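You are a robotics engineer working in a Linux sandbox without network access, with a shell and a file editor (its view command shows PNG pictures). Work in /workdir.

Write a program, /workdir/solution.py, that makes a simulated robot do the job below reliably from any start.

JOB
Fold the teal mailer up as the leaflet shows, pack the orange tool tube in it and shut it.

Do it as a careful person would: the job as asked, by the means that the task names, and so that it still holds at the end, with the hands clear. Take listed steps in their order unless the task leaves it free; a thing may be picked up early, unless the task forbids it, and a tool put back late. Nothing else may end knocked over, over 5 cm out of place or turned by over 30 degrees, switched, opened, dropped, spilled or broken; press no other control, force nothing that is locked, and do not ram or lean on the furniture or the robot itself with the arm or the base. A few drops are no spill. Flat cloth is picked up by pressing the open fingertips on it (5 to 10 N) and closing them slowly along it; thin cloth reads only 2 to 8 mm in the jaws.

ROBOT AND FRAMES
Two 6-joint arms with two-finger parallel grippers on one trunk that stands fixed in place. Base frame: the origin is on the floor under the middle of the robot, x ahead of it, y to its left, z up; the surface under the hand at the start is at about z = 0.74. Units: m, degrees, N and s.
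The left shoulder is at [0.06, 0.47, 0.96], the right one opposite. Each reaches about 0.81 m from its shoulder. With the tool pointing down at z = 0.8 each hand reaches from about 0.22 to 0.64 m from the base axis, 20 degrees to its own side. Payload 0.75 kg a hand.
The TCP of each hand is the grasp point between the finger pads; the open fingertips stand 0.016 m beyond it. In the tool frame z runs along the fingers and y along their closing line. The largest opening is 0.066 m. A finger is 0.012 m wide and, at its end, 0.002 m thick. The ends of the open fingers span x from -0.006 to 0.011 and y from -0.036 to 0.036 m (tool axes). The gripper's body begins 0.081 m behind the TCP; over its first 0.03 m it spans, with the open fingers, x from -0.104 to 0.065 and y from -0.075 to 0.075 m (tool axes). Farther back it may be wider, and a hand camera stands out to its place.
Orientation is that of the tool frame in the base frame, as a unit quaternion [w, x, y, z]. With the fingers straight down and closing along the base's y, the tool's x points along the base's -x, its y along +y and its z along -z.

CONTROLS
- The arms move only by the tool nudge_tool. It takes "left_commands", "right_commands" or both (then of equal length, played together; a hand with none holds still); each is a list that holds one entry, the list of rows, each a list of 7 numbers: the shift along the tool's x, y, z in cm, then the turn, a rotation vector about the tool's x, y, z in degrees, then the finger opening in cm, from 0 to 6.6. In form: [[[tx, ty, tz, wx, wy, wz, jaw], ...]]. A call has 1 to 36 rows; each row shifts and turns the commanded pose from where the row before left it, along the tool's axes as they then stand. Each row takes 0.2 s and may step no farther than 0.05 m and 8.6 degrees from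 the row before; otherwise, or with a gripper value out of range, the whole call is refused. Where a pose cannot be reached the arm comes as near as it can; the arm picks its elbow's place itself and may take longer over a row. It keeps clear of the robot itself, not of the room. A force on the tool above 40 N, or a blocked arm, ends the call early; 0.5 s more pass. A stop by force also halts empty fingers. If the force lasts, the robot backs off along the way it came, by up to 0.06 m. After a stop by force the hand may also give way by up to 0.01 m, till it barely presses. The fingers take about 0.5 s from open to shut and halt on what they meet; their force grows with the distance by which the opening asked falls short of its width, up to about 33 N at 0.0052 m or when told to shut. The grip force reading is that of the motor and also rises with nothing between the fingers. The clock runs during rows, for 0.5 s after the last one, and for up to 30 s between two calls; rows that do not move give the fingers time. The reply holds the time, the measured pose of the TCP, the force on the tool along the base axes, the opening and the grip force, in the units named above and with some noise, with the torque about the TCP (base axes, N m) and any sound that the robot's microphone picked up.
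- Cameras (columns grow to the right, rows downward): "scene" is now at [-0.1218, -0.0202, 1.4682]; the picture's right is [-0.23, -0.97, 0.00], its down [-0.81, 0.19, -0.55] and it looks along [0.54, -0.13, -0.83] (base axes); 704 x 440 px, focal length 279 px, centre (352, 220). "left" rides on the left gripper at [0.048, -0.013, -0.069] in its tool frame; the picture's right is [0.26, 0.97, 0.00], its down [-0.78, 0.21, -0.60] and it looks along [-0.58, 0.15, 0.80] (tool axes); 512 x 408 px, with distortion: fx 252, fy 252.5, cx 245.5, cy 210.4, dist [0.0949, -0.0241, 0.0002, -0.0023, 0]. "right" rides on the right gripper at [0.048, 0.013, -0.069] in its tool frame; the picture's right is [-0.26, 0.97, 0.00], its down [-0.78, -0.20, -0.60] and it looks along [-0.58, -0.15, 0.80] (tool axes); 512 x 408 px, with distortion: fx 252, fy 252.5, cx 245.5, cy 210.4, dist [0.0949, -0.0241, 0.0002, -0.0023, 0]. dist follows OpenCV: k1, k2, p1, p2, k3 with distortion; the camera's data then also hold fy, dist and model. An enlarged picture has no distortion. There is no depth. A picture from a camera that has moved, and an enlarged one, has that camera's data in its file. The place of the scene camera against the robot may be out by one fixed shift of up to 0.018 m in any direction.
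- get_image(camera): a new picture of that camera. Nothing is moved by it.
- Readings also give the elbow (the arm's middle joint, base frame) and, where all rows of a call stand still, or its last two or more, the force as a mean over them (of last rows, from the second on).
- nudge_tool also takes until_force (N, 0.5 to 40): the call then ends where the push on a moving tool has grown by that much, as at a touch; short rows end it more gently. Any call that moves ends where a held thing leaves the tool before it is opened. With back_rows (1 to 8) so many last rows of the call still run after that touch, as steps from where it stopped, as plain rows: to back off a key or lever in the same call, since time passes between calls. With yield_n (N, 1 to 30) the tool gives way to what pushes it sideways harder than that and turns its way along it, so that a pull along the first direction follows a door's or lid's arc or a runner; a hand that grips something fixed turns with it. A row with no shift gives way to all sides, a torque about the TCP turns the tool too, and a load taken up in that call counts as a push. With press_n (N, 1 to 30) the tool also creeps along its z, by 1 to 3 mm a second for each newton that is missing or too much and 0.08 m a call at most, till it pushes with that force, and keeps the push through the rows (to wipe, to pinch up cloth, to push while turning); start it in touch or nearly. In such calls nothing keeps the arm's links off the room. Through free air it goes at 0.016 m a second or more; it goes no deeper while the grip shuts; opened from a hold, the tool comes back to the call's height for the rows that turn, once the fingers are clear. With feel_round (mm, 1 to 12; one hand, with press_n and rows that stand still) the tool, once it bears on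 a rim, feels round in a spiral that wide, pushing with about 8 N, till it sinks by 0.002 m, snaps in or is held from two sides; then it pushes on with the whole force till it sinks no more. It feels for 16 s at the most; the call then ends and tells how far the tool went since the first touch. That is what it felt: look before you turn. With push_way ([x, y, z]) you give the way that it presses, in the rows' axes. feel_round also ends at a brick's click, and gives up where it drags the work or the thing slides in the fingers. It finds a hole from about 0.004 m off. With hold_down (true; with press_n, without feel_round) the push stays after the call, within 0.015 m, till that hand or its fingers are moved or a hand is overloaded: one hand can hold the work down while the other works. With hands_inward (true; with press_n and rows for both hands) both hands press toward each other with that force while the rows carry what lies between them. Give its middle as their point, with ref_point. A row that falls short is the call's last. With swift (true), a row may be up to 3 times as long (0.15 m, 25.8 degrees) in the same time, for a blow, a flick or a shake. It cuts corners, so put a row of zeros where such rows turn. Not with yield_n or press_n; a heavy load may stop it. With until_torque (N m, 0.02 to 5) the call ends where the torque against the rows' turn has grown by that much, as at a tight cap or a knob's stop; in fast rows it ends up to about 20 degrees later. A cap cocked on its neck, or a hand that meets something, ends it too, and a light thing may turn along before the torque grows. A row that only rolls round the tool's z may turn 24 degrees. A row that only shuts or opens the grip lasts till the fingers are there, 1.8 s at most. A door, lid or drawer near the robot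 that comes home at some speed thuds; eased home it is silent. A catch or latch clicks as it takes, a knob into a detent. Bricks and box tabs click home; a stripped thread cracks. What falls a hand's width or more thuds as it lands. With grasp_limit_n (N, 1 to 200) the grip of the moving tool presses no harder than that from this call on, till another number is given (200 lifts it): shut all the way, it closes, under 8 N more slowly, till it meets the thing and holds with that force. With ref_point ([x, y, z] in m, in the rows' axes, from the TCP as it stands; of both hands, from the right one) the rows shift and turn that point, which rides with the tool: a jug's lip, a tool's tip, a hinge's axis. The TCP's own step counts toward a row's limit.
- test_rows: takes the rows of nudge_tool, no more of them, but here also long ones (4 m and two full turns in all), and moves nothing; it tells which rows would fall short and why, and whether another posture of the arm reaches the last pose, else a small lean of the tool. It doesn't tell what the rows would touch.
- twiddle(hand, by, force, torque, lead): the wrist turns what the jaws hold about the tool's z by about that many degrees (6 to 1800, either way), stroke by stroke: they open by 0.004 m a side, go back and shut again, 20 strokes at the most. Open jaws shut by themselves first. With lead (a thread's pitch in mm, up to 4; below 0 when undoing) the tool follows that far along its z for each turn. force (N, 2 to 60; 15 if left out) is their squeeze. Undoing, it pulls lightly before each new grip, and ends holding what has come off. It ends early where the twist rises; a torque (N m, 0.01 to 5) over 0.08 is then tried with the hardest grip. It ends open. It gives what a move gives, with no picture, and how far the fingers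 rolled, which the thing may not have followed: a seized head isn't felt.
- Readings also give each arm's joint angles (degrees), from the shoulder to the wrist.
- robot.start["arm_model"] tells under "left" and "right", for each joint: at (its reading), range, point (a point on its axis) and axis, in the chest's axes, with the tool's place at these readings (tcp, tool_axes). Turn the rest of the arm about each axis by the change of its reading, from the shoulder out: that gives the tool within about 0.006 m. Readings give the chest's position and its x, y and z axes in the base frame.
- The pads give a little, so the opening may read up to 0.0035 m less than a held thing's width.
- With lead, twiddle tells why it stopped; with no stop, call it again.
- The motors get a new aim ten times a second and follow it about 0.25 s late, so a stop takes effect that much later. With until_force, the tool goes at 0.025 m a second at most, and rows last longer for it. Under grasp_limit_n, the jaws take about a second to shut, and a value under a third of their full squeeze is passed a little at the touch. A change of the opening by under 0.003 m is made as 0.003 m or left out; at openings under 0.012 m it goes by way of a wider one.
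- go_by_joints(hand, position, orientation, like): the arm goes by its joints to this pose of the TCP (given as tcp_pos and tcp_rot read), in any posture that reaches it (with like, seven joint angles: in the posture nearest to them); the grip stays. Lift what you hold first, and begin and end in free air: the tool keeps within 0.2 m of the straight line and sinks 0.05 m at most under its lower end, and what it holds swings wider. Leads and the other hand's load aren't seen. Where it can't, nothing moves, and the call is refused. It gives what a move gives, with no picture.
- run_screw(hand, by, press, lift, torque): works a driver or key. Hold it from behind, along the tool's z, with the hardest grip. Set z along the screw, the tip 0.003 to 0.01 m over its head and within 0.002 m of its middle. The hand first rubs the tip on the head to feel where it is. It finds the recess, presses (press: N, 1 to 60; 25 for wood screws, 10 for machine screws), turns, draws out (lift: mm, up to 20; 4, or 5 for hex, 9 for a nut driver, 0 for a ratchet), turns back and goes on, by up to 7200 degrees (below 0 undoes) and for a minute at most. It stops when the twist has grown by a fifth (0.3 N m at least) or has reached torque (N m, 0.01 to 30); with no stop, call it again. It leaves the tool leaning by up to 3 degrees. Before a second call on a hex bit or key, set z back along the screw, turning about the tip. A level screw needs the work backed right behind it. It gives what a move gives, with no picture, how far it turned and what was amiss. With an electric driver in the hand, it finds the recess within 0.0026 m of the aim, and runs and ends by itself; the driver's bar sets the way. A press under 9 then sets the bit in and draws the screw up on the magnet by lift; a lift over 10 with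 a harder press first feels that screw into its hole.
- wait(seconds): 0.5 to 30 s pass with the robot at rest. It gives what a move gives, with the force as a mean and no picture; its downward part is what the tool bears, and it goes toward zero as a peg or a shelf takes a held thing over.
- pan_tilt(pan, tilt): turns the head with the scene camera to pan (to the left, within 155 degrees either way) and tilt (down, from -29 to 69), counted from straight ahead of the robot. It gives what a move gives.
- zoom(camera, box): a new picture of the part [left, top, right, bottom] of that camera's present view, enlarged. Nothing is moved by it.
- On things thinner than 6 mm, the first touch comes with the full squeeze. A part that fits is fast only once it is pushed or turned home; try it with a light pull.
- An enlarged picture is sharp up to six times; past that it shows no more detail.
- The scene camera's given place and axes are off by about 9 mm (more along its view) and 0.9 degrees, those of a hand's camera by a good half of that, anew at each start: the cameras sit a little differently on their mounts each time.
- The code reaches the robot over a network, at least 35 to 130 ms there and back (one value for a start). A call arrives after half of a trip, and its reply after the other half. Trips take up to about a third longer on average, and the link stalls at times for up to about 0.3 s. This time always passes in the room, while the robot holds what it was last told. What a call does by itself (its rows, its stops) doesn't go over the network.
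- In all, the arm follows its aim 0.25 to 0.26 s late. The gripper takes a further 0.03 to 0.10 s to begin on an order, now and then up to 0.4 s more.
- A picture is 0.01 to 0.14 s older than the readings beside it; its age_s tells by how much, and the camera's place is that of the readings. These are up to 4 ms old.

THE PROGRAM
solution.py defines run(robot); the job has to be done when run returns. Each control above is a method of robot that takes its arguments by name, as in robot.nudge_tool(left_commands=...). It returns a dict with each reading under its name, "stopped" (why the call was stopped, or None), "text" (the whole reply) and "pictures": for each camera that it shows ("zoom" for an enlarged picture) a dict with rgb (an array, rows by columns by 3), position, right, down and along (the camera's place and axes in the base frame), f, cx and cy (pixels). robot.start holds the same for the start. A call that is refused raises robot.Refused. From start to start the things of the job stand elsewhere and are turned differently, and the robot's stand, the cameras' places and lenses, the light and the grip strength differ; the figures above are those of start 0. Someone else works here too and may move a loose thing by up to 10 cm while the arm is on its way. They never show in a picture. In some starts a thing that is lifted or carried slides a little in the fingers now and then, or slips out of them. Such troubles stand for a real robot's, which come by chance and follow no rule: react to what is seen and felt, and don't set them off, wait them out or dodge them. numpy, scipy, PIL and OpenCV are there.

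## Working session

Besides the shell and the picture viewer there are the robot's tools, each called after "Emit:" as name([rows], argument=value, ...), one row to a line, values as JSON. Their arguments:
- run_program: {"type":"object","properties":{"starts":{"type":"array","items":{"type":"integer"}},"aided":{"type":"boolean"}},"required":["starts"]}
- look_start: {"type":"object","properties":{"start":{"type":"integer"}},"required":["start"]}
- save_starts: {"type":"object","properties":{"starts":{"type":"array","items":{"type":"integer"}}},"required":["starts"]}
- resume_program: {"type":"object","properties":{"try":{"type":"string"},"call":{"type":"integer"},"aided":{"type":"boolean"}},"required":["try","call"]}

Start 0 reads:
t: 0.0
left_tcp_pos: [0.3242, 0.7182, 1.001]
left_tcp_rot: [-0.013, 0.0, 1.0, -0.011]
left_contact_force: [-0.1, -0.4, 0.0]
left_wrist_torque: [0.01, -0.04, 0.02]
left_grip_width: 0.0659
left_grip_force: 0.0
left_joint angles: [-43.1, 2.9, 0.0, 97.8, -0.1, 81.3, -43.1]
left_elbow: [0.1148, 0.5211, 1.257]
right_tcp_pos: [0.314, -0.1641, 1.0753]
right_tcp_rot: [-0.003, 0.0, 1.0, -0.004]
right_contact_force: [0.3, 0.2, -0.6]
right_wrist_torque: [0.02, 0.02, 0.02]
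right_grip_width: 0.0659
right_grip_force: 0.0
right_joint angles: [50.3, 8.0, 0.0, 76.9, -0.1, 95.7, 50.2]
right_elbow: [0.1238, -0.3923, 1.2487]
chest position: [-0.0, 0.0002, 0.9599]
chest axes: [[1.0, 0.0, 0.0], [0.0, 1.0, 0.0], [0.0, 0.0, 1.0]]
head pan, tilt: [-13.3, 56.4]
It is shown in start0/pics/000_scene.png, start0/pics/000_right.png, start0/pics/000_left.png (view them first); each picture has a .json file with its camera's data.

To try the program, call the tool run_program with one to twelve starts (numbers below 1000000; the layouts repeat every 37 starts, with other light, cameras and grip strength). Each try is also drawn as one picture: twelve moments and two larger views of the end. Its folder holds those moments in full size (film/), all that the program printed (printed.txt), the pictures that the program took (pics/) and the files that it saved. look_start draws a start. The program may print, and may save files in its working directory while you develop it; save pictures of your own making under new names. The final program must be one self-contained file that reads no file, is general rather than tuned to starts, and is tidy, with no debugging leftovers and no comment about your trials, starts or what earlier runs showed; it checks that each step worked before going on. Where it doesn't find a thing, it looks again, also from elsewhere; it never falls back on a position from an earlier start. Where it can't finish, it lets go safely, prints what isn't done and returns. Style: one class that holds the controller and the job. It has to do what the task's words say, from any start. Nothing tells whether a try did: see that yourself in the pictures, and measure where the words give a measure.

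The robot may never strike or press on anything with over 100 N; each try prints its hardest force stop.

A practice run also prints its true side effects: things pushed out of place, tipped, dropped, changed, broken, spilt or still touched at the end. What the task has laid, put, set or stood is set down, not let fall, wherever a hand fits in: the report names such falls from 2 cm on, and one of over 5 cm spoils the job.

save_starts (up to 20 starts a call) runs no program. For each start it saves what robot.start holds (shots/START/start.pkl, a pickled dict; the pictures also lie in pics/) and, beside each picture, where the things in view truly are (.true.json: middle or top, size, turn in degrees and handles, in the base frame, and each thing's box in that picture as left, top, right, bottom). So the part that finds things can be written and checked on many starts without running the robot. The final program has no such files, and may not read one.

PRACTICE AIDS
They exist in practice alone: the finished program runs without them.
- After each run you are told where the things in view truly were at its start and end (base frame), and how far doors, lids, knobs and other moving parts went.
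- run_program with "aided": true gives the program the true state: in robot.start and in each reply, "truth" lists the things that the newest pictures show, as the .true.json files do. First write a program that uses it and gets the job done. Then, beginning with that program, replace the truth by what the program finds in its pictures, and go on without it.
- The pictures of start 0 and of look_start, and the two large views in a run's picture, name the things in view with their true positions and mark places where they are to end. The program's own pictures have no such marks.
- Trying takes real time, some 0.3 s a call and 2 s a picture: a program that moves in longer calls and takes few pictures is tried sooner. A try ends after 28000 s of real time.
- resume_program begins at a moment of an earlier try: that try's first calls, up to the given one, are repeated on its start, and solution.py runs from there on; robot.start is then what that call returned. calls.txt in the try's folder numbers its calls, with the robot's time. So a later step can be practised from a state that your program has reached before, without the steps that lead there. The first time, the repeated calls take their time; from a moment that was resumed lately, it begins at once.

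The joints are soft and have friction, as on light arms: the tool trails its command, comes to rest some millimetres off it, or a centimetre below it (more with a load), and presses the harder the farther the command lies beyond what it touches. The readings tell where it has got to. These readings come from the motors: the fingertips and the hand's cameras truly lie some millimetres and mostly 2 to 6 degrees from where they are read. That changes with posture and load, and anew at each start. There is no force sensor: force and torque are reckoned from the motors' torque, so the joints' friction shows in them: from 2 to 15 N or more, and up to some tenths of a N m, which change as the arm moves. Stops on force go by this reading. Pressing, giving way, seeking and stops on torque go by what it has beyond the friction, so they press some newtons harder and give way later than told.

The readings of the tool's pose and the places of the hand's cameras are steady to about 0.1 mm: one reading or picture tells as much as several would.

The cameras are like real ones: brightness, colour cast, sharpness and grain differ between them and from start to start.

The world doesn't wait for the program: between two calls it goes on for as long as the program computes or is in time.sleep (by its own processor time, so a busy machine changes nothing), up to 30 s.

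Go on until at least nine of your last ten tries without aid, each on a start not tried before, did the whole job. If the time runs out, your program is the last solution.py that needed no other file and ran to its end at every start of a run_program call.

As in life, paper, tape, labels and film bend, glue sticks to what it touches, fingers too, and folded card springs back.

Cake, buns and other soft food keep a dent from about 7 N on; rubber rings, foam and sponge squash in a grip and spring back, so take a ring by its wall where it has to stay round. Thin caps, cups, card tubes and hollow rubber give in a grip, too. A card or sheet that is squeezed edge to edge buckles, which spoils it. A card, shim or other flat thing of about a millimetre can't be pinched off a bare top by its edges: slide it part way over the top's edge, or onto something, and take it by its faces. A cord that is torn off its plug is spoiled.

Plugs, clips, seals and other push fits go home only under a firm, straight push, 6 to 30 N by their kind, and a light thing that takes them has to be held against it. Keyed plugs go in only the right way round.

```bash
cd /workdir; ls -laR . | head -50; cat start0/pics/*.json; nproc; python3 -c "import cv2, numpy, scipy; print(cv2.__version__, numpy.__version__, scipy.__version__)"
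```

```text
.:
total 16
drwxr-xr-x  4 agent agent 4096 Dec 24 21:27 .
drwxr-xr-x 22 root  root  4096 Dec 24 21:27 ..
drwxr-xr-x  2 agent agent 4096 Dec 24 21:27 pics
drwxr-xr-x  3 agent agent 4096 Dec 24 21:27 start0

./pics:
total 8
drwxr-xr-x 2 agent agent 4096 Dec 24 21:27 .
drwxr-xr-x 4 agent agent 4096 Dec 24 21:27 ..

./start0:
total 12
drwxr-xr-x 3 agent agent 4096 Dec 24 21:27 .
drwxr-xr-x 4 agent agent 4096 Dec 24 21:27 ..
drwxr-xr-x 2 agent agent 4096 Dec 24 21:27 pics

./start0/pics:
total 1096
drwxr-xr-x 2 agent agent   4096 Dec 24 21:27 .
drwxr-xr-x 3 agent agent   4096 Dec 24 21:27 ..
-rw-r--r-- 1 agent agent    277 Jan  1  1970 000_left.json
-rw-r--r-- 1 agent agent 263075 Jan  1  1970 000_left.png
-rw-r--r-- 1 agent agent    279 Jan  1  1970 000_right.json
-rw-r--r-- 1 agent agent 319159 Jan  1  1970 000_right.png
-rw-r--r-- 1 agent agent    201 Jan  1  1970 000_scene.json
-rw-r--r-- 1 agent agent 513766 Jan  1  1970 000_scene.png
{"position": [0.2786, 0.7071, 1.0723], "right": [-0.2562, 0.9666, -0.0152], "down": [0.791, 0.2186, 0.5715], "along": [0.5557, 0.1345, -0.8205], "f": 252.0, "cx": 245.5, "cy": 210.4, "fy": 252.5, "dist": [0.0949, -0.0241, 0.0002, -0.0023, 0], "model": "radial", "age_s": 0.029}{"position": [0.266, -0.1511, 1.1446], "right": [0.2554, 0.9668, -0.0097], "down": [0.7785, -0.1996, 0.5951], "along": [0.5733, -0.1595, -0.8036], "f": 252.0, "cx": 245.5, "cy": 210.4, "fy": 252.5, "dist": [0.0949, -0.0241, 0.0002, -0.0023, 0], "model": "radial", "age_s": 0.045}{"position": [-0.1218, -0.0202, 1.4682], "right": [-0.2303, -0.9731, 0.0], "down": [-0.8107, 0.1918, -0.5532], "along": [0.5383, -0.1274, -0.8331], "f": 278.6, "cx": 352.0, "cy": 220.0, "age_s": 0.025}2
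4.12.0 2.3.5 1.16.1
```

View /workdir/start0/pics/000_scene.png

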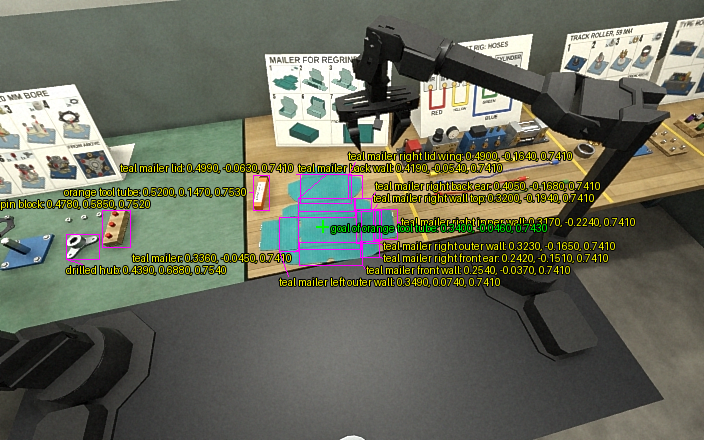

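View /workdir/start0/pics/000_right.png

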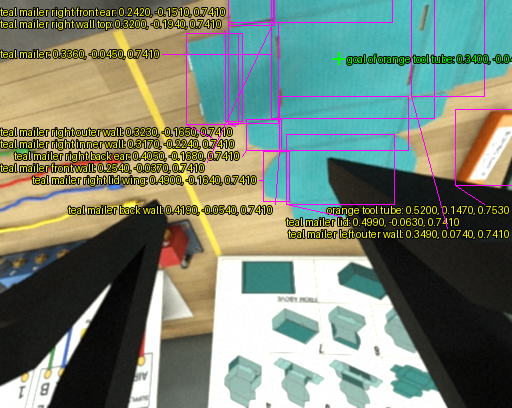

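View /workdir/start0/pics/000_left.png

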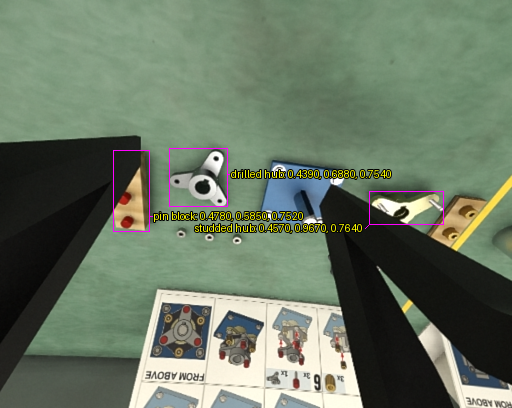

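Emit:
save_starts(starts=[0,1,2,3,4,5,6,7,8,9,10,11,12,13,14,15,16,17,18,19])

```text
shots/0: start.pkl, pics/000_scene.true.json, pics/000_right.true.json, pics/000_left.true.json
shots/1: start.pkl, pics/000_scene.true.json, pics/000_right.true.json, pics/000_left.true.json
shots/2: start.pkl, pics/000_scene.true.json, pics/000_right.true.json, pics/000_left.true.json
shots/3: start.pkl, pics/000_scene.true.json, pics/000_right.true.json, pics/000_left.true.json
shots/4: start.pkl, pics/000_scene.true.json, pics/000_right.true.json, pics/000_left.true.json
shots/5: start.pkl, pics/000_scene.true.json, pics/000_right.true.json, pics/000_left.true.json
shots/6: start.pkl, pics/000_scene.true.json, pics/000_right.true.json, pics/000_left.true.json
shots/7: start.pkl, pics/000_scene.true.json, pics/000_right.true.json, pics/000_left.true.json
shots/8: start.pkl, pics/000_scene.true.json, pics/000_right.true.json, pics/000_left.true.json
shots/9: start.pkl, pics/000_scene.true.json, pics/000_right.true.json, pics/000_left.true.json
shots/10: start.pkl, pics/000_scene.true.json, pics/000_right.true.json, pics/000_left.true.json
shots/11: start.pkl, pics/000_scene.true.json, pics/000_right.true.json, pics/000_left.true.json
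shots/12: start.pkl, pics/000_scene.true.json, pics/000_right.true.json, pics/000_left.true.json
shots/13: start.pkl, pics/000_scene.true.json, pics/000_right.true.json, pics/000_left.true.json
shots/14: start.pkl, pics/000_scene.true.json, pics/000_right.true.json, pics/000_left.true.json
shots/15: start.pkl, pics/000_scene.true.json, pics/000_right.true.json, pics/000_left.true.json
shots/16: start.pkl, pics/000_scene.true.json, pics/000_right.true.json, pics/000_left.true.json
shots/17: start.pkl, pics/000_scene.true.json, pics/000_right.true.json, pics/000_left.true.json
shots/18: start.pkl, pics/000_scene.true.json, pics/000_right.true.json, pics/000_left.true.json
shots/19: start.pkl, pics/000_scene.true.json, pics/000_right.true.json, pics/000_left.true.json
```

```bash
cd /workdir; ls -R shots/0; cat shots/0/pics/*scene*.true.json; python3 -c "
import pickle
d=pickle.load(open('shots/0/start.pkl','rb'))
for k,v in d.items():
    if k=='pictures': print(k,{a:list(b.keys()) for a,b in v.items()})
    else: print(k,v)
"
```

```text
shots/0:
pics
start.pkl

shots/0/pics:
000_left.json
000_left.png
000_left.true.json
000_right.json
000_right.png
000_right.true.json
000_scene.json
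000_scene.png
000_scene.true.json
{"time_s": 0.0, "things": [{"name": "teal mailer", "centre": [0.336, -0.045, 0.741], "size": [0.186, 0.113, 0.003], "yaw": -96.0, "tilt": 0, "foot_top_z": [0.74, 0.743], "box": [298, 211, 361, 249]}, {"name": "orange tool tube", "centre": [0.52, 0.147, 0.753], "size": [0.131, 0.027, 0.027], "yaw": -12.0, "tilt": 0, "foot_top_z": [0.74, 0.767], "box": [253, 175, 269, 210]}, {"name": "teal mailer inside", "top": [0.34, -0.046, 0.743], "size": [0.142, 0.086], "yaw": -96.0}, {"name": "drilled hub", "centre": [0.439, 0.688, 0.754], "size": [0.086, 0.077, 0.028], "yaw": -110.0, "tilt": 0, "foot_top_z": [0.74, 0.768], "box": [66, 234, 99, 259]}, {"name": "pin block", "centre": [0.478, 0.585, 0.752], "size": [0.04, 0.116, 0.024], "yaw": -90.0, "tilt": 0, "foot_top_z": [0.74, 0.764], "box": [102, 210, 130, 247]}, {"name": "teal mailer right outer wall", "centre": [0.323, -0.165, 0.741], "moves": "turns", "axis": [-0.99, 0.11, 0.0], "pivot": [0.326, -0.138, 0.741], "now": -0.0, "shut_open": [90.0, 0.0], "box": [356, 209, 379, 243]}, {"name": "teal mailer right wall top", "centre": [0.32, -0.194, 0.741], "moves": "turns", "axis": [-0.99, 0.11, 0.0], "pivot": [0.32, -0.191, 0.741], "now": 0.0, "shut_open": [90.0, 0.0], "box": [373, 210, 381, 240]}, {"name": "teal mailer right inner wall", "centre": [0.317, -0.224, 0.741], "handles": [[0.315, -0.242, 0.741]], "moves": "turns", "axis": [-0.99, 0.11, 0.0], "pivot": [0.319, -0.198, 0.741], "now": 0.0, "shut_open": [90.0, 0.0], "box": [375, 209, 397, 239]}, {"name": "teal mailer right front ear", "centre": [0.242, -0.151, 0.741], "handles": [[0.244, -0.171, 0.741]], "moves": "turns", "axis": [-0.99, 0.11, 0.0], "pivot": [0.243, -0.126, 0.741], "now": -0.0, "shut_open": [90.0, 0.0], "box": [360, 241, 379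, 257]}, {"name": "teal mailer right back ear", "centre": [0.405, -0.168, 0.741], "handles": [[0.399, -0.187, 0.741]], "moves": "turns", "axis": [-0.99, 0.11, 0.0], "pivot": [0.41, -0.144, 0.741], "now": 0.0, "shut_open": [90.0, 0.0], "box": [354, 198, 371, 211]}, {"name": "teal mailer front wall", "centre": [0.254, -0.037, 0.741], "moves": "turns", "axis": [0.11, 0.99, 0.0], "pivot": [0.28, -0.039, 0.741], "now": 0.0, "shut_open": [90.0, 0.0], "box": [299, 242, 362, 265]}, {"name": "studded hub", "centre": [0.457, 0.967, 0.764], "size": [0.086, 0.077, 0.049], "yaw": -76.0, "tilt": 0, "foot_top_z": [0.74, 0.789]}, {"name": "teal mailer back wall", "centre": [0.419, -0.054, 0.741], "moves": "turns", "axis": [-0.11, -0.99, 0.0], "pivot": [0.392, -0.052, 0.741], "now": -0.0, "shut_open": [90.0, 0.0], "box": [298, 198, 355, 217]}, {"name": "teal mailer right lid wing", "centre": [0.49, -0.164, 0.741], "handles": [[0.5, -0.182, 0.741]], "moves": "turns", "axis": [-0.99, 0.11, 0.0], "pivot": [0.489, -0.144, 0.741], "now": 0.0, "shut_open": [90.0, 0.0], "box": [348, 175, 362, 198]}, {"name": "teal mailer lid", "centre": [0.499, -0.063, 0.741], "moves": "turns", "axis": [-0.11, -0.99, 0.0], "pivot": [0.445, -0.057, 0.741], "now": -0.0, "shut_open": [90.0, 0.0], "box": [300, 174, 351, 203]}, {"name": "teal mailer left outer wall", "centre": [0.349, 0.074, 0.741], "moves": "turns", "axis": [0.99, -0.11, 0.0], "pivot": [0.346, 0.047, 0.741], "now": -0.0, "shut_open": [90.0, 0.0], "box": [279, 217, 298, 251]}]}stopped None
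text t: 0.0
left_tcp_pos: [0.3242, 0.7182, 1.001]
left_tcp_rot: [-0.013, 0.0, 1.0, -0.011]
left_contact_force: [-0.1, -0.4, 0.0]
left_wrist_torque: [0.01, -0.04, 0.02]
left_grip_width: 0.0659
left_grip_force: 0.0
left_joint angles: [-43.1, 2.9, 0.0, 97.8, -0.1, 81.3, -43.1]
left_elbow: [0.1148, 0.5211, 1.257]
right_tcp_pos: [0.314, -0.1641, 1.0753]
right_tcp_rot: [-0.003, 0.0, 1.0, -0.004]
right_contact_force: [0.3, 0.2, -0.6]
right_wrist_torque: [0.02, 0.02, 0.02]
right_grip_width: 0.0659
right_grip_force: 0.0
right_joint angles: [50.3, 8.0, 0.0, 76.9, -0.1, 95.7, 50.2]
right_elbow: [0.1238, -0.3923, 1.2487]
chest position: [-0.0, 0.0002, 0.9599]
chest axes: [[1.0, 0.0, 0.0], [0.0, 1.0, 0.0], [0.0, 0.0, 1.0]]
head pan, tilt: [-13.3, 56.4]
t 0.0
left_tcp_pos [0.3242, 0.7182, 1.001]
left_tcp_rot [-0.013, 0.0, 1.0, -0.011]
left_contact_force [-0.1, -0.4, 0.0]
left_wrist_torque [0.01, -0.04, 0.02]
left_grip_width 0.0659
left_grip_force 0.0
left_joint angles [-43.1, 2.9, 0.0, 97.8, -0.1, 81.3, -43.1]
left_elbow [0.1148, 0.5211, 1.257]
right_tcp_pos [0.314, -0.1641, 1.0753]
right_tcp_rot [-0.003, 0.0, 1.0, -0.004]
right_contact_force [0.3, 0.2, -0.6]
right_wrist_torque [0.02, 0.02, 0.02]
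right_grip_width 0.0659
right_grip_force 0.0
right_joint angles [50.3, 8.0, 0.0, 76.9, -0.1, 95.7, 50.2]
right_elbow [0.1238, -0.3923, 1.2487]
chest position [-0.0, 0.0002, 0.9599]
chest axes [[1.0, 0.0, 0.0], [0.0, 1.0, 0.0], [0.0, 0.0, 1.0]]
head pan, tilt [-13.3, 56.4]
pictures {'scene': ['position', 'right', 'down', 'along', 'f', 'cx', 'cy', 'age_s', 'rgb'], 'right': ['position', 'right', 'down', 'along', 'f', 'cx', 'cy', 'fy', 'dist', 'model', 'age_s', 'rgb'], 'left': ['position', 'right', 'down', 'along', 'f', 'cx', 'cy', 'fy', 'dist', 'model', 'age_s', 'rgb']}
arm_model {'left': {'at': [-43.15, 2.95, 0.0, 97.8, -0.12, 81.32, -43.14], 'range': [[-175.0, 175.0], [-104.0, 70.0], [0.0, 0.0], [2.0, 178.0], [-175.0, 175.0], [-105.0, 126.0], [-175.0, 175.0]], 'point': [[0.06, 0.47, -0.0481], [0.06, 0.47, 0.0], [0.06, 0.47, 0.0], [0.1146, 0.5212, 0.2965], [0.258, 0.6556, 0.2593], [0.3297, 0.7228, 0.2406], [0.3268, 0.7204, 0.1359]], 'axis': [[0.0, 0.0, -1.0], [-0.6839, 0.7296, 0.0], [0.0, 0.0, 0.0], [-0.6839, 0.7296, 0.0], [-0.7168, -0.6719, 0.1865], [-0.6836, 0.7299, 0.0021], [0.0278, 0.0232, 0.9993]], 'slides': [False, False, False, False, False, False, False], 'tcp': [0.3242, 0.7182, 0.041], 'tool_axes': [[-0.9996, -0.0003, 0.027], [-0.0009, 0.9997, -0.0231], [-0.027, -0.0232, -0.9994]]}, 'right': {'at': [50.31, 8.04, 0.0, 76.88, -0.06, 95.71, 50.21], 'range': [[-175.0, 175.0], [-104.0, 70.0], [0.0, 0.0], [2.0, 178.0], [-175.0, 175.0], [-105.0, 126.0], [-175.0, 175.0]], 'point': [[0.06, -0.47, -0.048], [0.06, -0.47, 0.0], [0.06, -0.47, 0.0], [0.1245, -0.3923, 0.2887], [0.2517, -0.239, 0.3064], [0.3153, -0.1624, 0.3153], [0.3147, -0.1634, 0.2105]], 'axis': [[0.0, 0.0, 1.0], [-0.7695, 0.6387, 0.0], [0.0, 0.0, 0.0], [-0.7695, 0.6387, 0.0], [0.6362, 0.7664, 0.0885], [-0.7694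, 0.6388, -0.0011], [-0.0062, -0.0092, -0.9999]], 'slides': [False, False, False, False, False, False, False], 'tcp': [0.3142, -0.1642, 0.1155], 'tool_axes': [[-1.0, -0.0007, 0.0054], [-0.0007, 1.0, -0.0092], [-0.0054, -0.0092, -0.9999]]}}
```

```bash
cd /workdir; python3 -c "
import json,glob,pickle
for s in range(20):
    d=json.load(open(f'shots/{s}/pics/000_scene.true.json'))
    st=pickle.load(open(f'shots/{s}/start.pkl','rb'))
    print(s, st['left_tcp_pos'],st['right_tcp_pos'],st['head pan, tilt'], st['chest position'], st['pictures']['scene']['position'])
    for t in d['things']:
        if 'size' in t: print('   ',t['name'],t.get('centre',t.get('top')),t['size'],t['yaw'])
"
python3 -c "
from PIL import Image
W=Image.new('RGB',(704*3,440*4))
for s in range(12):
    W.paste(Image.open(f'/workdir/shots/{s}/pics/000_scene.png'),((s%3)*704,(s//3)*440))
W.save('/workdir/m.png')
"
```

```text
0 [0.3242, 0.7182, 1.001] [0.314, -0.1641, 1.0753] [-13.3, 56.4] [-0.0, 0.0002, 0.9599] [-0.1218 -0.0202  1.4682]
    teal mailer [0.336, -0.045, 0.741] [0.186, 0.113, 0.003] -96.0
    orange tool tube [0.52, 0.147, 0.753] [0.131, 0.027, 0.027] -12.0
    teal mailer inside [0.34, -0.046, 0.743] [0.142, 0.086] -96.0
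    drilled hub [0.439, 0.688, 0.754] [0.086, 0.077, 0.028] -110.0
    pin block [0.478, 0.585, 0.752] [0.04, 0.116, 0.024] -90.0
    studded hub [0.457, 0.967, 0.764] [0.086, 0.077, 0.049] -76.0
1 [0.348, 0.2317, 1.0052] [0.2808, -0.0717, 0.9465] [22.9, 64.7] [0.0, 0.0001, 0.96] [-0.1385  0.029   1.4565]
    teal mailer [0.359, -0.017, 0.741] [0.186, 0.113, 0.003] -93.0
    orange tool tube [0.469, 0.235, 0.753] [0.131, 0.027, 0.027] -21.0
    teal mailer inside [0.363, -0.017, 0.743] [0.142, 0.086] -93.0
    red hose plug [0.284, -0.319, 0.747] [0.015, 0.015, 0.046] 0.0
2 [0.3312, 0.1258, 1.0028] [0.3905, -0.1478, 0.966] [-24.9, 62.0] [0.0001, -0.0001, 0.9599] [-0.1355 -0.0332  1.46  ]
    teal mailer [0.255, -0.02, 0.742] [0.186, 0.113, 0.003] -112.0
    orange tool tube [0.431, 0.122, 0.755] [0.131, 0.027, 0.027] 177.0
    teal mailer inside [0.258, -0.022, 0.743] [0.142, 0.086] -112.0
3 [0.3538, 0.223, 1.0627] [0.3439, -0.0819, 0.9661] [-8.0, 55.2] [-0.0001, 0.0001, 0.96] [-0.1184 -0.0125  1.4702]
    teal mailer [0.289, 0.02, 0.742] [0.186, 0.113, 0.003] -70.0
    orange tool tube [0.508, 0.075, 0.756] [0.131, 0.027, 0.027] -139.0
    teal mailer inside [0.293, 0.022, 0.743] [0.142, 0.086] -70.0
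4 [0.382, 0.6325, 0.9548] [0.3345, -0.2514, 1.0656] [4.6, 55.7] [0.0001, 0.0002, 0.9601] [-0.1185  0.007   1.4694]
    teal mailer [0.338, -0.158, 0.741] [0.186, 0.113, 0.003] -99.0
    orange tool tube [0.588, 0.007, 0.753] [0.131, 0.027, 0.027] 170.0
    teal mailer inside [0.342, -0.158, 0.743] [0.142, 0.086] -99.0
    drilled hub [0.439, 0.588, 0.754] [0.086, 0.077, 0.028] -110.0
    pin block [0.478, 0.485, 0.752] [0.04, 0.116, 0.024] -90.0
    studded hub [0.457, 0.867, 0.764] [0.086, 0.077, 0.049] -76.0
    bushed flex ring [0.568, 0.855, 0.746] [0.084, 0.094, 0.013] -65.0
5 [0.3286, 0.1316, 1.0059] [0.3228, -0.1467, 1.0321] [17.5, 61.7] [0.0, -0.0001, 0.9601] [-0.1314  0.0238  1.4606]
    teal mailer [0.279, -0.017, 0.742] [0.186, 0.113, 0.003] -78.0
    orange tool tube [0.539, 0.054, 0.756] [0.131, 0.027, 0.027] -9.0
    teal mailer inside [0.283, -0.016, 0.743] [0.142, 0.086] -78.0
6 [0.3337, 0.1191, 1.0411] [0.3351, -0.1137, 1.0197] [19.5, 55.2] [0.0001, -0.0001, 0.9601] [-0.1227  0.0299  1.4701]
    teal mailer [0.254, -0.052, 0.741] [0.186, 0.113, 0.003] -104.0
    orange tool tube [0.438, 0.139, 0.753] [0.131, 0.027, 0.027] -35.0
    teal mailer inside [0.258, -0.053, 0.743] [0.142, 0.086] -104.0
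7 [0.2748, 0.0935, 1.0555] [0.3188, -0.1539, 1.0242] [-14.7, 47.5] [-0.0001, -0.0001, 0.9601] [-0.1103 -0.0254  1.4828]
    teal mailer [0.402, -0.082, 0.741] [0.186, 0.113, 0.003] -127.0
    orange tool tube [0.518, 0.199, 0.753] [0.131, 0.027, 0.027] 27.0
    teal mailer inside [0.405, -0.084, 0.743] [0.142, 0.086] -127.0
    red hose plug [0.334, -0.369, 0.747] [0.015, 0.015, 0.046] 0.0
    blue hose plug [0.379, -0.394, 0.747] [0.015, 0.015, 0.046] 0.0
8 [0.3243, 0.1417, 0.9913] [0.3198, -0.153, 1.0478] [11.3, 46.5] [-0.0001, 0.0, 0.9599] [-0.1076  0.0199  1.4846]
    teal mailer [0.317, -0.044, 0.741] [0.186, 0.113, 0.003] -118.0
    orange tool tube [0.542, 0.089, 0.753] [0.131, 0.027, 0.027] -12.0
    teal mailer inside [0.32, -0.046, 0.743] [0.142, 0.086] -118.0
9 [0.3659, 0.2027, 0.9964] [0.333, -0.1206, 1.0337] [32.3, 56.3] [0.0001, -0.0, 0.9599] [-0.1328  0.047   1.4684]
    teal mailer [0.313, 0.0, 0.741] [0.186, 0.113, 0.003] -81.0
    orange tool tube [0.516, 0.224, 0.753] [0.131, 0.027, 0.027] -32.0
    teal mailer inside [0.317, 0.001, 0.743] [0.142, 0.086] -81.0
10 [0.3461, 0.0739, 1.0357] [0.4444, -0.322, 1.0017] [-16.0, 51.4] [0.0002, 0.0001, 0.96] [-0.1158 -0.0262  1.4761]
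    teal mailer [0.321, -0.136, 0.742] [0.186, 0.113, 0.003] -56.0
    orange tool tube [0.473, 0.027, 0.756] [0.131, 0.027, 0.027] 171.0
    teal mailer inside [0.324, -0.134, 0.743] [0.142, 0.086] -56.0
    leaflet [0.723, -0.257, 0.873] [0.42, 0.193, 0.265] -97.0
11 [0.3428, 0.2399, 1.0568] [0.3365, -0.111, 1.0386] [10.4, 60.8] [-0.0002, -0.0002, 0.9599] [-0.1276  0.0146  1.4617]
    teal mailer [0.333, -0.007, 0.741] [0.186, 0.113, 0.003] -76.0
    orange tool tube [0.479, 0.183, 0.753] [0.131, 0.027, 0.027] 11.0
    teal mailer inside [0.337, -0.006, 0.743] [0.142, 0.086] -76.0
12 [0.3896, 0.1513, 0.969] [0.3954, -0.2342, 1.0274] [-0.7, 50.2] [-0.0, 0.0001, 0.9601] [-1.1040e-01 -1.1000e-03  1.4783e+00]
    teal mailer [0.392, -0.112, 0.741] [0.186, 0.113, 0.003] -127.0
    orange tool tube [0.545, 0.103, 0.753] [0.131, 0.027, 0.027] 5.0
    teal mailer inside [0.395, -0.114, 0.743] [0.142, 0.086] -127.0
13 [0.3265, 0.3924, 1.0725] [0.2842, 0.0505, 0.9431] [15.7, 50.1] [0.0001, 0.0, 0.96] [-0.1139  0.0262  1.4785]
    teal mailer [0.259, 0.133, 0.742] [0.186, 0.113, 0.003] -53.0
    orange tool tube [0.494, 0.275, 0.756] [0.131, 0.027, 0.027] -32.0
    teal mailer inside [0.262, 0.136, 0.743] [0.142, 0.086] -53.0
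14 [0.3299, 0.1292, 1.024] [0.4405, -0.28, 0.9941] [16.4, 55.5] [0.0, -0.0, 0.96] [-0.1215  0.0252  1.4697]
    teal mailer [0.283, -0.068, 0.741] [0.186, 0.113, 0.003] -117.0
    orange tool tube [0.497, 0.087, 0.753] [0.131, 0.027, 0.027] -16.0
    teal mailer inside [0.286, -0.07, 0.743] [0.142, 0.086] -117.0
    yellow hose plug [0.374, -0.439, 0.747] [0.015, 0.015, 0.046] 0.0
    blue hose plug [0.329, -0.444, 0.747] [0.015, 0.015, 0.046] 0.0
    red hose plug [0.284, -0.419, 0.747] [0.015, 0.015, 0.046] 0.0
15 [0.4387, 0.2944, 0.9885] [0.3427, -0.0886, 0.9863] [17.3, 47.1] [-0.0002, -0.0001, 0.9601] [-0.111   0.0298  1.4835]
    teal mailer [0.352, 0.02, 0.741] [0.186, 0.113, 0.003] -104.0
    orange tool tube [0.561, 0.126, 0.755] [0.131, 0.027, 0.027] -156.0
    teal mailer inside [0.356, 0.019, 0.743] [0.142, 0.086] -104.0
16 [0.3328, 0.1227, 1.0238] [0.2701, -0.1064, 1.0743] [22.4, 66.4] [0.0, -0.0001, 0.9599] [-0.141   0.0271  1.4544]
    teal mailer [0.241, -0.035, 0.742] [0.186, 0.113, 0.003] -66.0
    orange tool tube [0.45, 0.14, 0.755] [0.131, 0.027, 0.027] -14.0
    teal mailer inside [0.245, -0.033, 0.743] [0.142, 0.086] -66.0
17 [0.4346, 0.3855, 1.0523] [0.3464, -0.0701, 0.9848] [-4.9, 55.0] [-0.0001, -0.0002, 0.9601] [-0.1175 -0.0076  1.4705]
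    teal mailer [0.332, 0.087, 0.741] [0.186, 0.113, 0.003] -93.0
    orange tool tube [0.519, 0.212, 0.755] [0.131, 0.027, 0.027] 0.0
    teal mailer inside [0.336, 0.087, 0.743] [0.142, 0.086] -93.0
18 [0.3375, 0.1084, 1.0504] [0.3723, -0.1908, 1.0262] [-23.0, 45.9] [0.0, -0.0, 0.96] [-0.1131 -0.04    1.4857]
    teal mailer [0.322, -0.048, 0.741] [0.186, 0.113, 0.003] -89.0
    orange tool tube [0.538, 0.152, 0.753] [0.131, 0.027, 0.027] -7.0
    teal mailer inside [0.326, -0.048, 0.743] [0.142, 0.086] -89.0
19 [0.3521, 0.0386, 0.9783] [0.4064, -0.2972, 0.995] [-22.0, 65.9] [-0.0001, -0.0001, 0.9599] [-0.1402 -0.027   1.455 ]
    teal mailer [0.332, -0.124, 0.741] [0.186, 0.113, 0.003] -103.0
    orange tool tube [0.501, 0.038, 0.753] [0.131, 0.027, 0.027] -56.0
    teal mailer inside [0.336, -0.125, 0.743] [0.142, 0.086] -103.0
```

View /workdir/m.png

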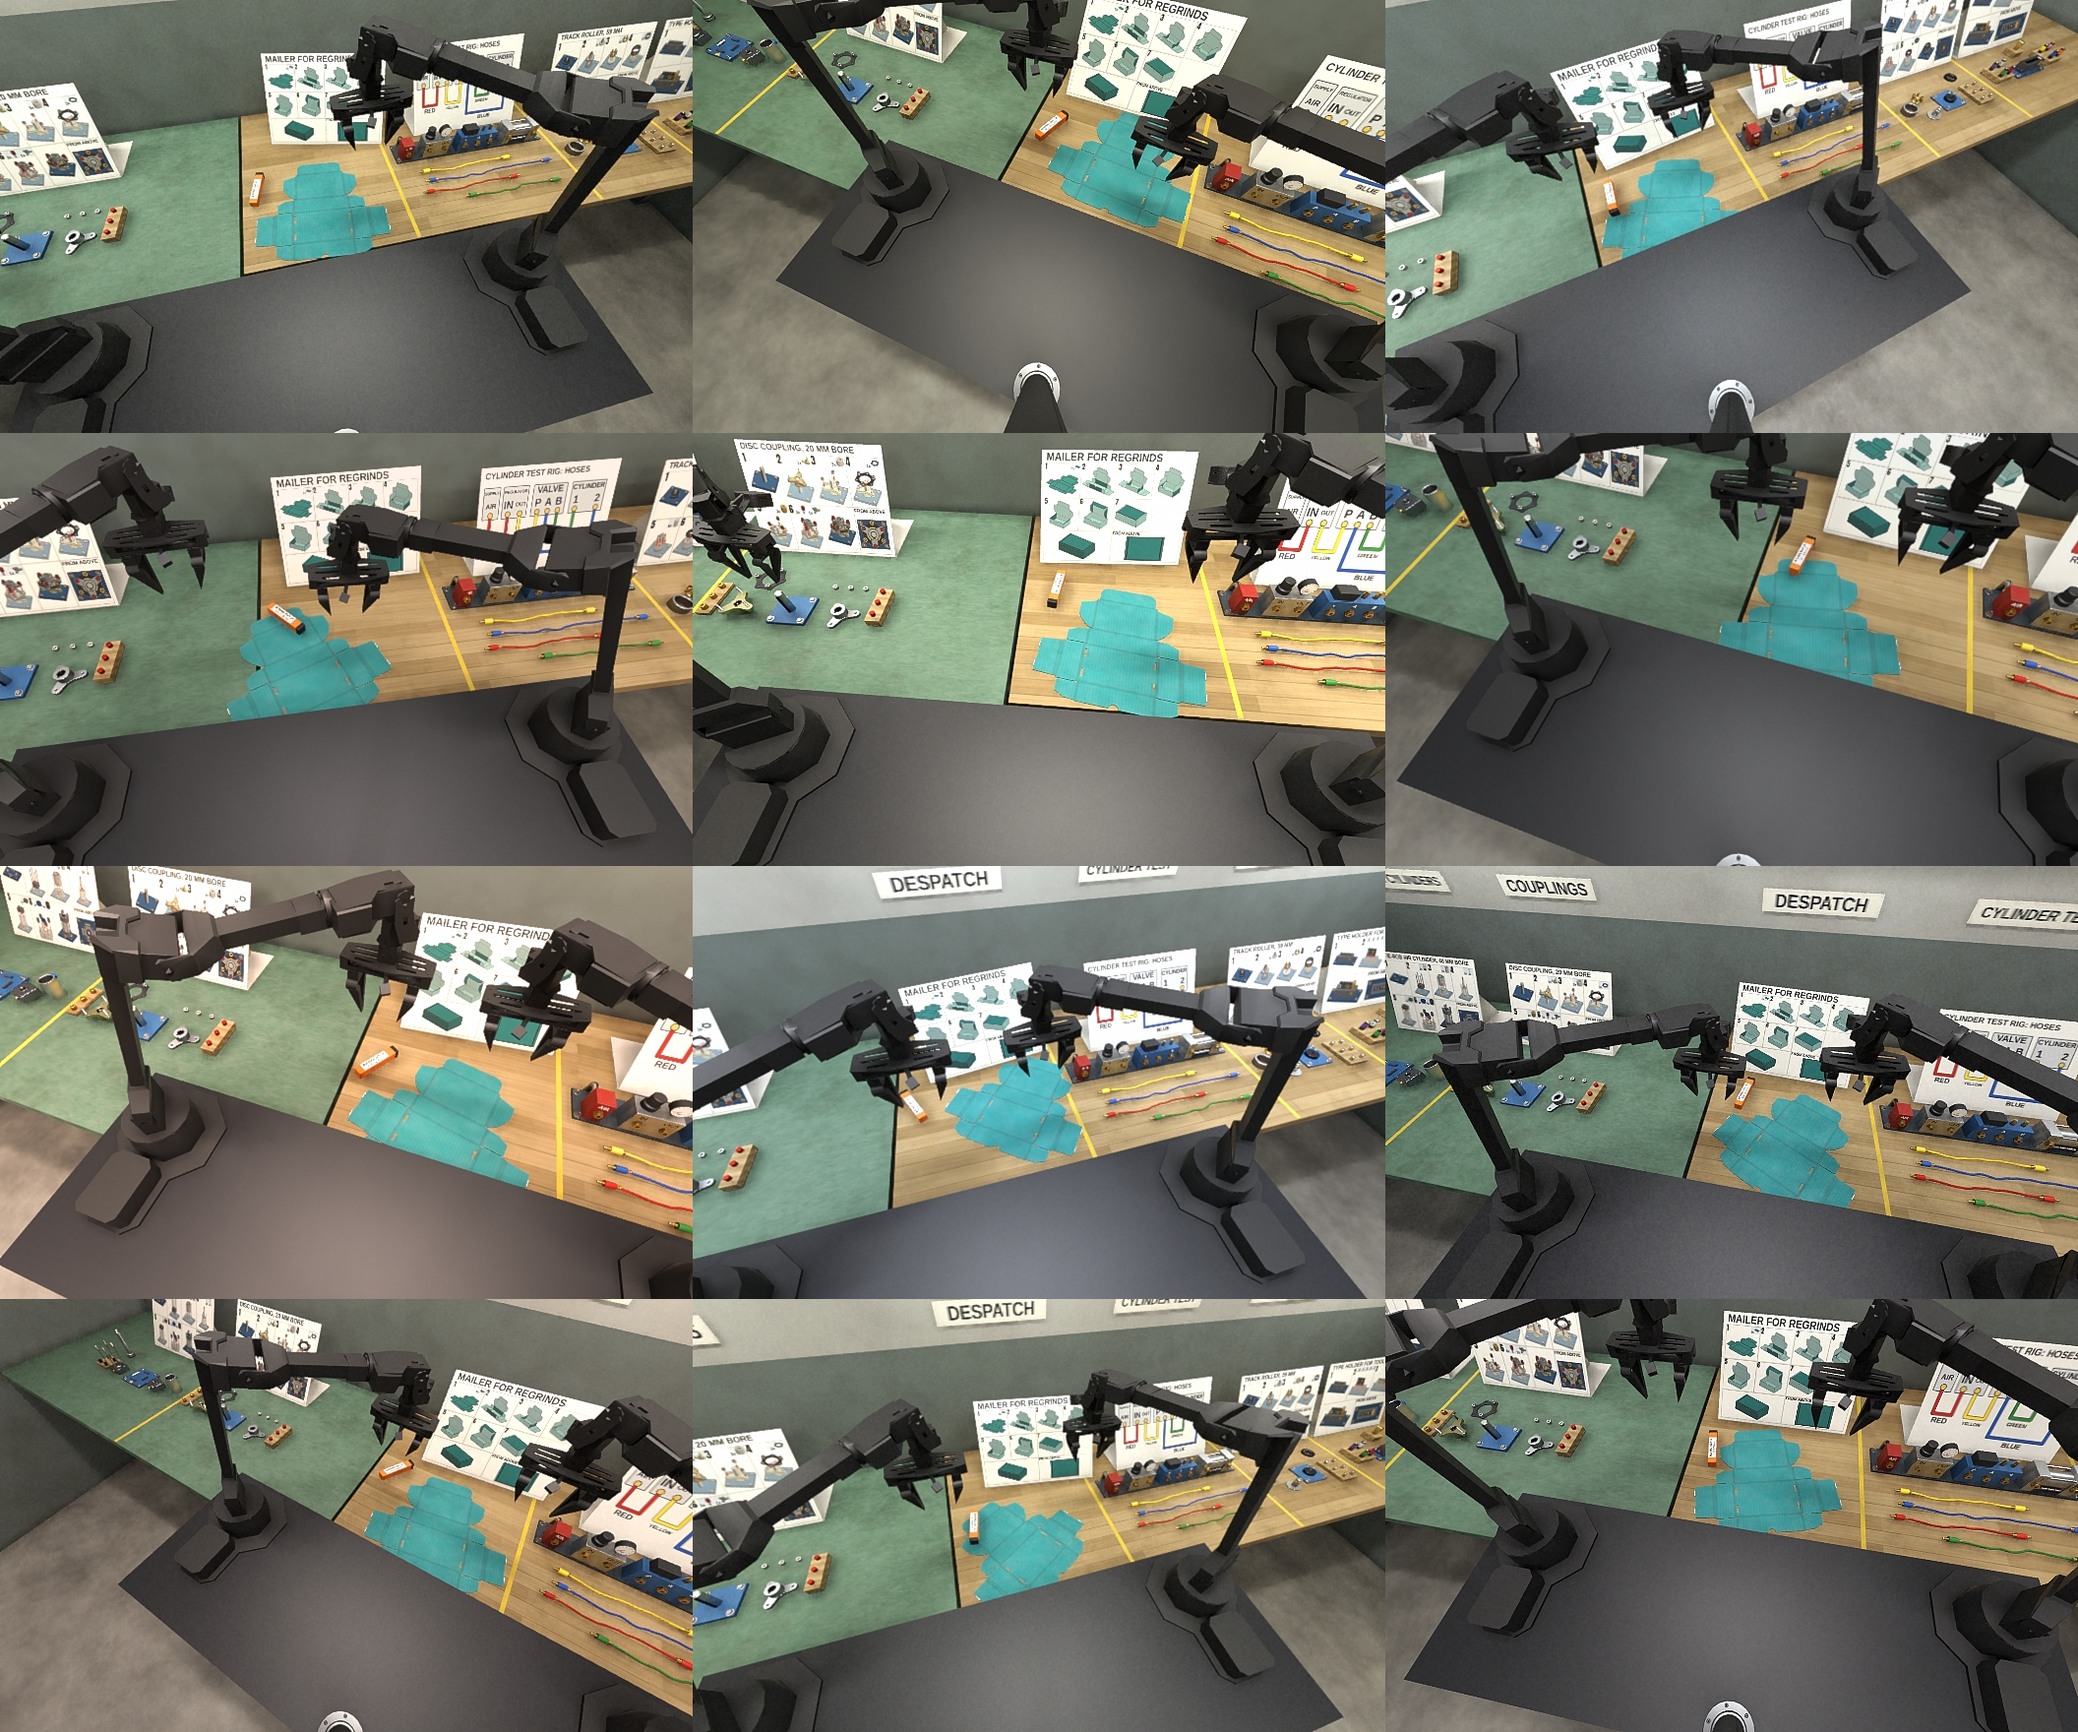

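```bash
cd /workdir; cat > solution.py <<'EOF'
import numpy as np
from PIL import Image
def run(robot):
    def z(name, box, cam='scene'):
        r=robot.zoom(camera=cam, box=box)
        p=r['pictures']['zoom']
        print(name, p['rgb'].shape, {k:v for k,v in p.items() if k!='rgb'})
    print(robot.start.keys())
    print(robot.start.get('truth'))
    z('leaf',[345,10,520,140])
    z('leaf1',[350,25,435,70])
    z('leaf2',[430,25,515,70])
    z('leaf3',[350,60,435,105])
    z('leaf4',[400,60,515,135])
    z('blank',[330,140,540,300])
    z('tube',[345,130,400,185])
    r=robot.get_image(camera='scene')
    print(r)
EOF
```

```text
(no output)
```

Emit:
run_program(starts=[4], aided=true)

```text
start 4: the program ran to its end; ended at 1 s after 8 calls; force stops 0; side effects: none; picture: runs/002_start4/film.png
truly, at the start (base frame, m): teal mailer middle [0.338, -0.158, 0.741], turned -99.0 degrees; orange tool tube middle [0.588, 0.007, 0.753], turned 170.0 degrees; teal mailer inside top [0.342, -0.158, 0.743], turned -99.0 degrees; drilled hub middle [0.439, 0.588, 0.754], turned -110.0 degrees; pin block middle [0.478, 0.485, 0.752], turned -90.0 degrees; studded hub middle [0.457, 0.867, 0.764], turned -76.0 degrees; teal mailer right outer wall middle [0.319, -0.276, 0.741], turned to -0.0 degrees (shut 90.0, open 0.0); teal mailer right wall top middle [0.315, -0.306, 0.741], turned to 0.0 degrees (shut 90.0, open 0.0); teal mailer right back ear middle [0.401, -0.284, 0.741], turned to 0.0 degrees (shut 90.0, open 0.0); teal mailer right inner wall middle [0.31, -0.335, 0.741], turned to 0.0 degrees (shut 90.0, open 0.0); teal mailer right front ear middle [0.24, -0.258, 0.741], turned to -0.0 degrees (shut 90.0, open 0.0); teal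 mailer back wall middle [0.421, -0.171, 0.741], turned to -0.0 degrees (shut 90.0, open 0.0); teal mailer front wall middle [0.257, -0.145, 0.741], turned to 0.0 degrees (shut 90.0, open 0.0); teal mailer right lid wing middle [0.486, -0.284, 0.741], turned to 0.0 degrees (shut 90.0, open 0.0); bushed flex ring middle [0.568, 0.855, 0.746], turned -65.0 degrees; teal mailer lid middle [0.501, -0.184, 0.741], turned to -0.0 degrees (shut 90.0, open 0.0)
truly, at the end (base frame, m): teal mailer middle [0.338, -0.158, 0.741], turned -99.0 degrees; orange tool tube middle [0.588, 0.007, 0.753], turned 170.0 degrees; teal mailer inside top [0.342, -0.158, 0.743], turned -99.0 degrees; drilled hub middle [0.439, 0.588, 0.754], turned -110.0 degrees; pin block middle [0.478, 0.485, 0.752], turned -90.0 degrees; studded hub middle [0.457, 0.867, 0.764], turned -76.0 degrees; teal mailer right outer wall middle [0.319, -0.276, 0.741], turned to -0.0 degrees (shut 90.0, open 0.0); teal mailer right wall top middle [0.315, -0.306, 0.741], turned to 0.0 degrees (shut 90.0, open 0.0); teal mailer right back ear middle [0.401, -0.284, 0.741], turned to 0.0 degrees (shut 90.0, open 0.0); teal mailer right inner wall middle [0.31, -0.335, 0.741], turned to 0.0 degrees (shut 90.0, open 0.0); teal mailer right front ear middle [0.24, -0.258, 0.741], turned to -0.0 degrees (shut 90.0, open 0.0); teal mailer back wall middle [0.421, -0.171, 0.741], turned to -0.0 degrees (shut 90.0, open 0.0); teal mailer front wall middle [0.257, -0.145, 0.741], turned to 0.0 degrees (shut 90.0, open 0.0); teal mailer right lid wing middle [0.486, -0.284, 0.741], turned to 0.0 degrees (shut 90.0, open 0.0); bushed flex ring middle [0.568, 0.855, 0.746], turned -65.0 degrees; teal mailer lid middle [0.501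, -0.184, 0.741], turned to -0.0 degrees (shut 90.0, open 0.0)
truly, parts that move: teal mailer right outer wall turns from 90 (shut) to 0 (open) degrees: -0 at the start, -0 to -0 on the way, -0 at the end; teal mailer right wall top turns from 90 (shut) to 0 (open) degrees: 0 at the start, 0 to 0 on the way, 0 at the end; teal mailer right back ear turns from 90 (shut) to 0 (open) degrees: 0 at the start, 0 to 0 on the way, 0 at the end; teal mailer right inner wall turns from 90 (shut) to 0 (open) degrees: 0 at the start, 0 to 0 on the way, 0 at the end; teal mailer right front ear turns from 90 (shut) to 0 (open) degrees: -0 at the start, -0 to -0 on the way, -0 at the end; teal mailer back wall turns from 90 (shut) to 0 (open) degrees: -0 at the start, -0 to -0 on the way, -0 at the end; teal mailer front wall turns from 90 (shut) to 0 (open) degrees: 0 at the start, 0 to 0 on the way, 0 at the end; teal mailer right lid wing turns from 90 (shut) to 0 (open) degrees: 0 at the start, 0 to 0 on the way, 0 at the end
: 0.0, 'shut_open': [90.0, 0.0]}, {'name': 'teal mailer right front ear', 'centre': [0.24, -0.258, 0.741], 'handles': [[0.24, -0.278, 0.741]], 'moves': 'turns', 'axis': [-0.99, 0.16, 0.0], 'pivot': [0.242, -0.233, 0.741], 'now': -0.0, 'shut_open': [90.0, 0.0]}, {'name': 'teal mailer back wall', 'centre': [0.421, -0.171, 0.741], 'moves': 'turns', 'axis': [-0.16, -0.99, 0.0], 'pivot': [0.394, -0.167, 0.741], 'now': -0.0, 'shut_open': [90.0, 0.0]}, {'name': 'teal mailer front wall', 'centre': [0.257, -0.145, 0.741], 'moves': 'turns', 'axis': [0.16, 0.99, 0.0], 'pivot': [0.283, -0.149, 0.741], 'now': 0.0, 'shut_open': [90.0, 0.0]}, {'name': 'teal mailer right lid wing', 'centre': [0.486, -0.284, 0.741], 'handles': [[0.495, -0.303, 0.741]], 'moves': 'turns',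 'axis': [-0.99, 0.16, 0.0], 'pivot': [0.486, -0.265, 0.741], 'now': 0.0, 'shut_open': [90.0, 0.0]}, {'name': 'bushed flex ring', 'centre': [0.568, 0.855, 0.746], 'size': [0.084, 0.094, 0.013], 'yaw': -65.0, 'tilt': 0, 'foot_top_z': [0.74, 0.753]}, {'name': 'teal mailer lid', 'centre': [0.501, -0.184, 0.741], 'moves': 'turns', 'axis': [-0.16, -0.99, 0.0], 'pivot': [0.447, -0.175, 0.741], 'now': -0.0, 'shut_open': [90.0, 0.0]}], 'pictures': {'scene': {'position': array([-0.1185,  0.0071,  1.4694]), 'right': array([ 0.0799, -0.9968,  0.    ]), 'down': array([-0.823 , -0.066 , -0.5641]), 'along': array([ 0.5623,  0.0451, -0.8257]), 'f': 348.3, 'cx': 352.0, 'cy': 220.0, 'age_s': 0.04, 'rgb': array([[[109, 112,  98],
        [107, 110,  96],
        [106, 111,  98],
        ...,
        [124, 128, 114],
        [124, 126, 113],
        [127, 128, 116]],

       [[105, 108,  92],
        [103, 106,  93],
        [106, 110,  96],
        ...,
        [123, 128, 113],
        [123, 126, 112],
        [123, 126, 113]],

       [[104, 106,  93],
        [102, 105,  93],
        [106, 109,  95],
        ...,
        [121, 126, 110],
        [119, 124, 107],
        [119, 122, 107]],

       ...,

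       [[ 71,  70,  65],
        [ 71,  70,  66],
        [ 72,  71,  67],
        ...,
        [ 88,  84,  81],
        [ 89,  86,  82],
        [ 89,  86,  81]],

       [[ 71,  70,  69],
        [ 72,  71,  69],
        [ 74,  73,  70],
        ...,
        [ 88,  83,  80],
        [ 89,  84,  81],
        [ 88,  87,  81]],

       [[ 53,  50,  51],
        [ 60,  59,  56],
        [ 64,  62,  58],
        ...,
        [ 87,  83,  79],
        [ 86,  83,  80],
        [ 86,  87,  81]]], shape=(440, 704, 3), dtype=uint8)}}}
```

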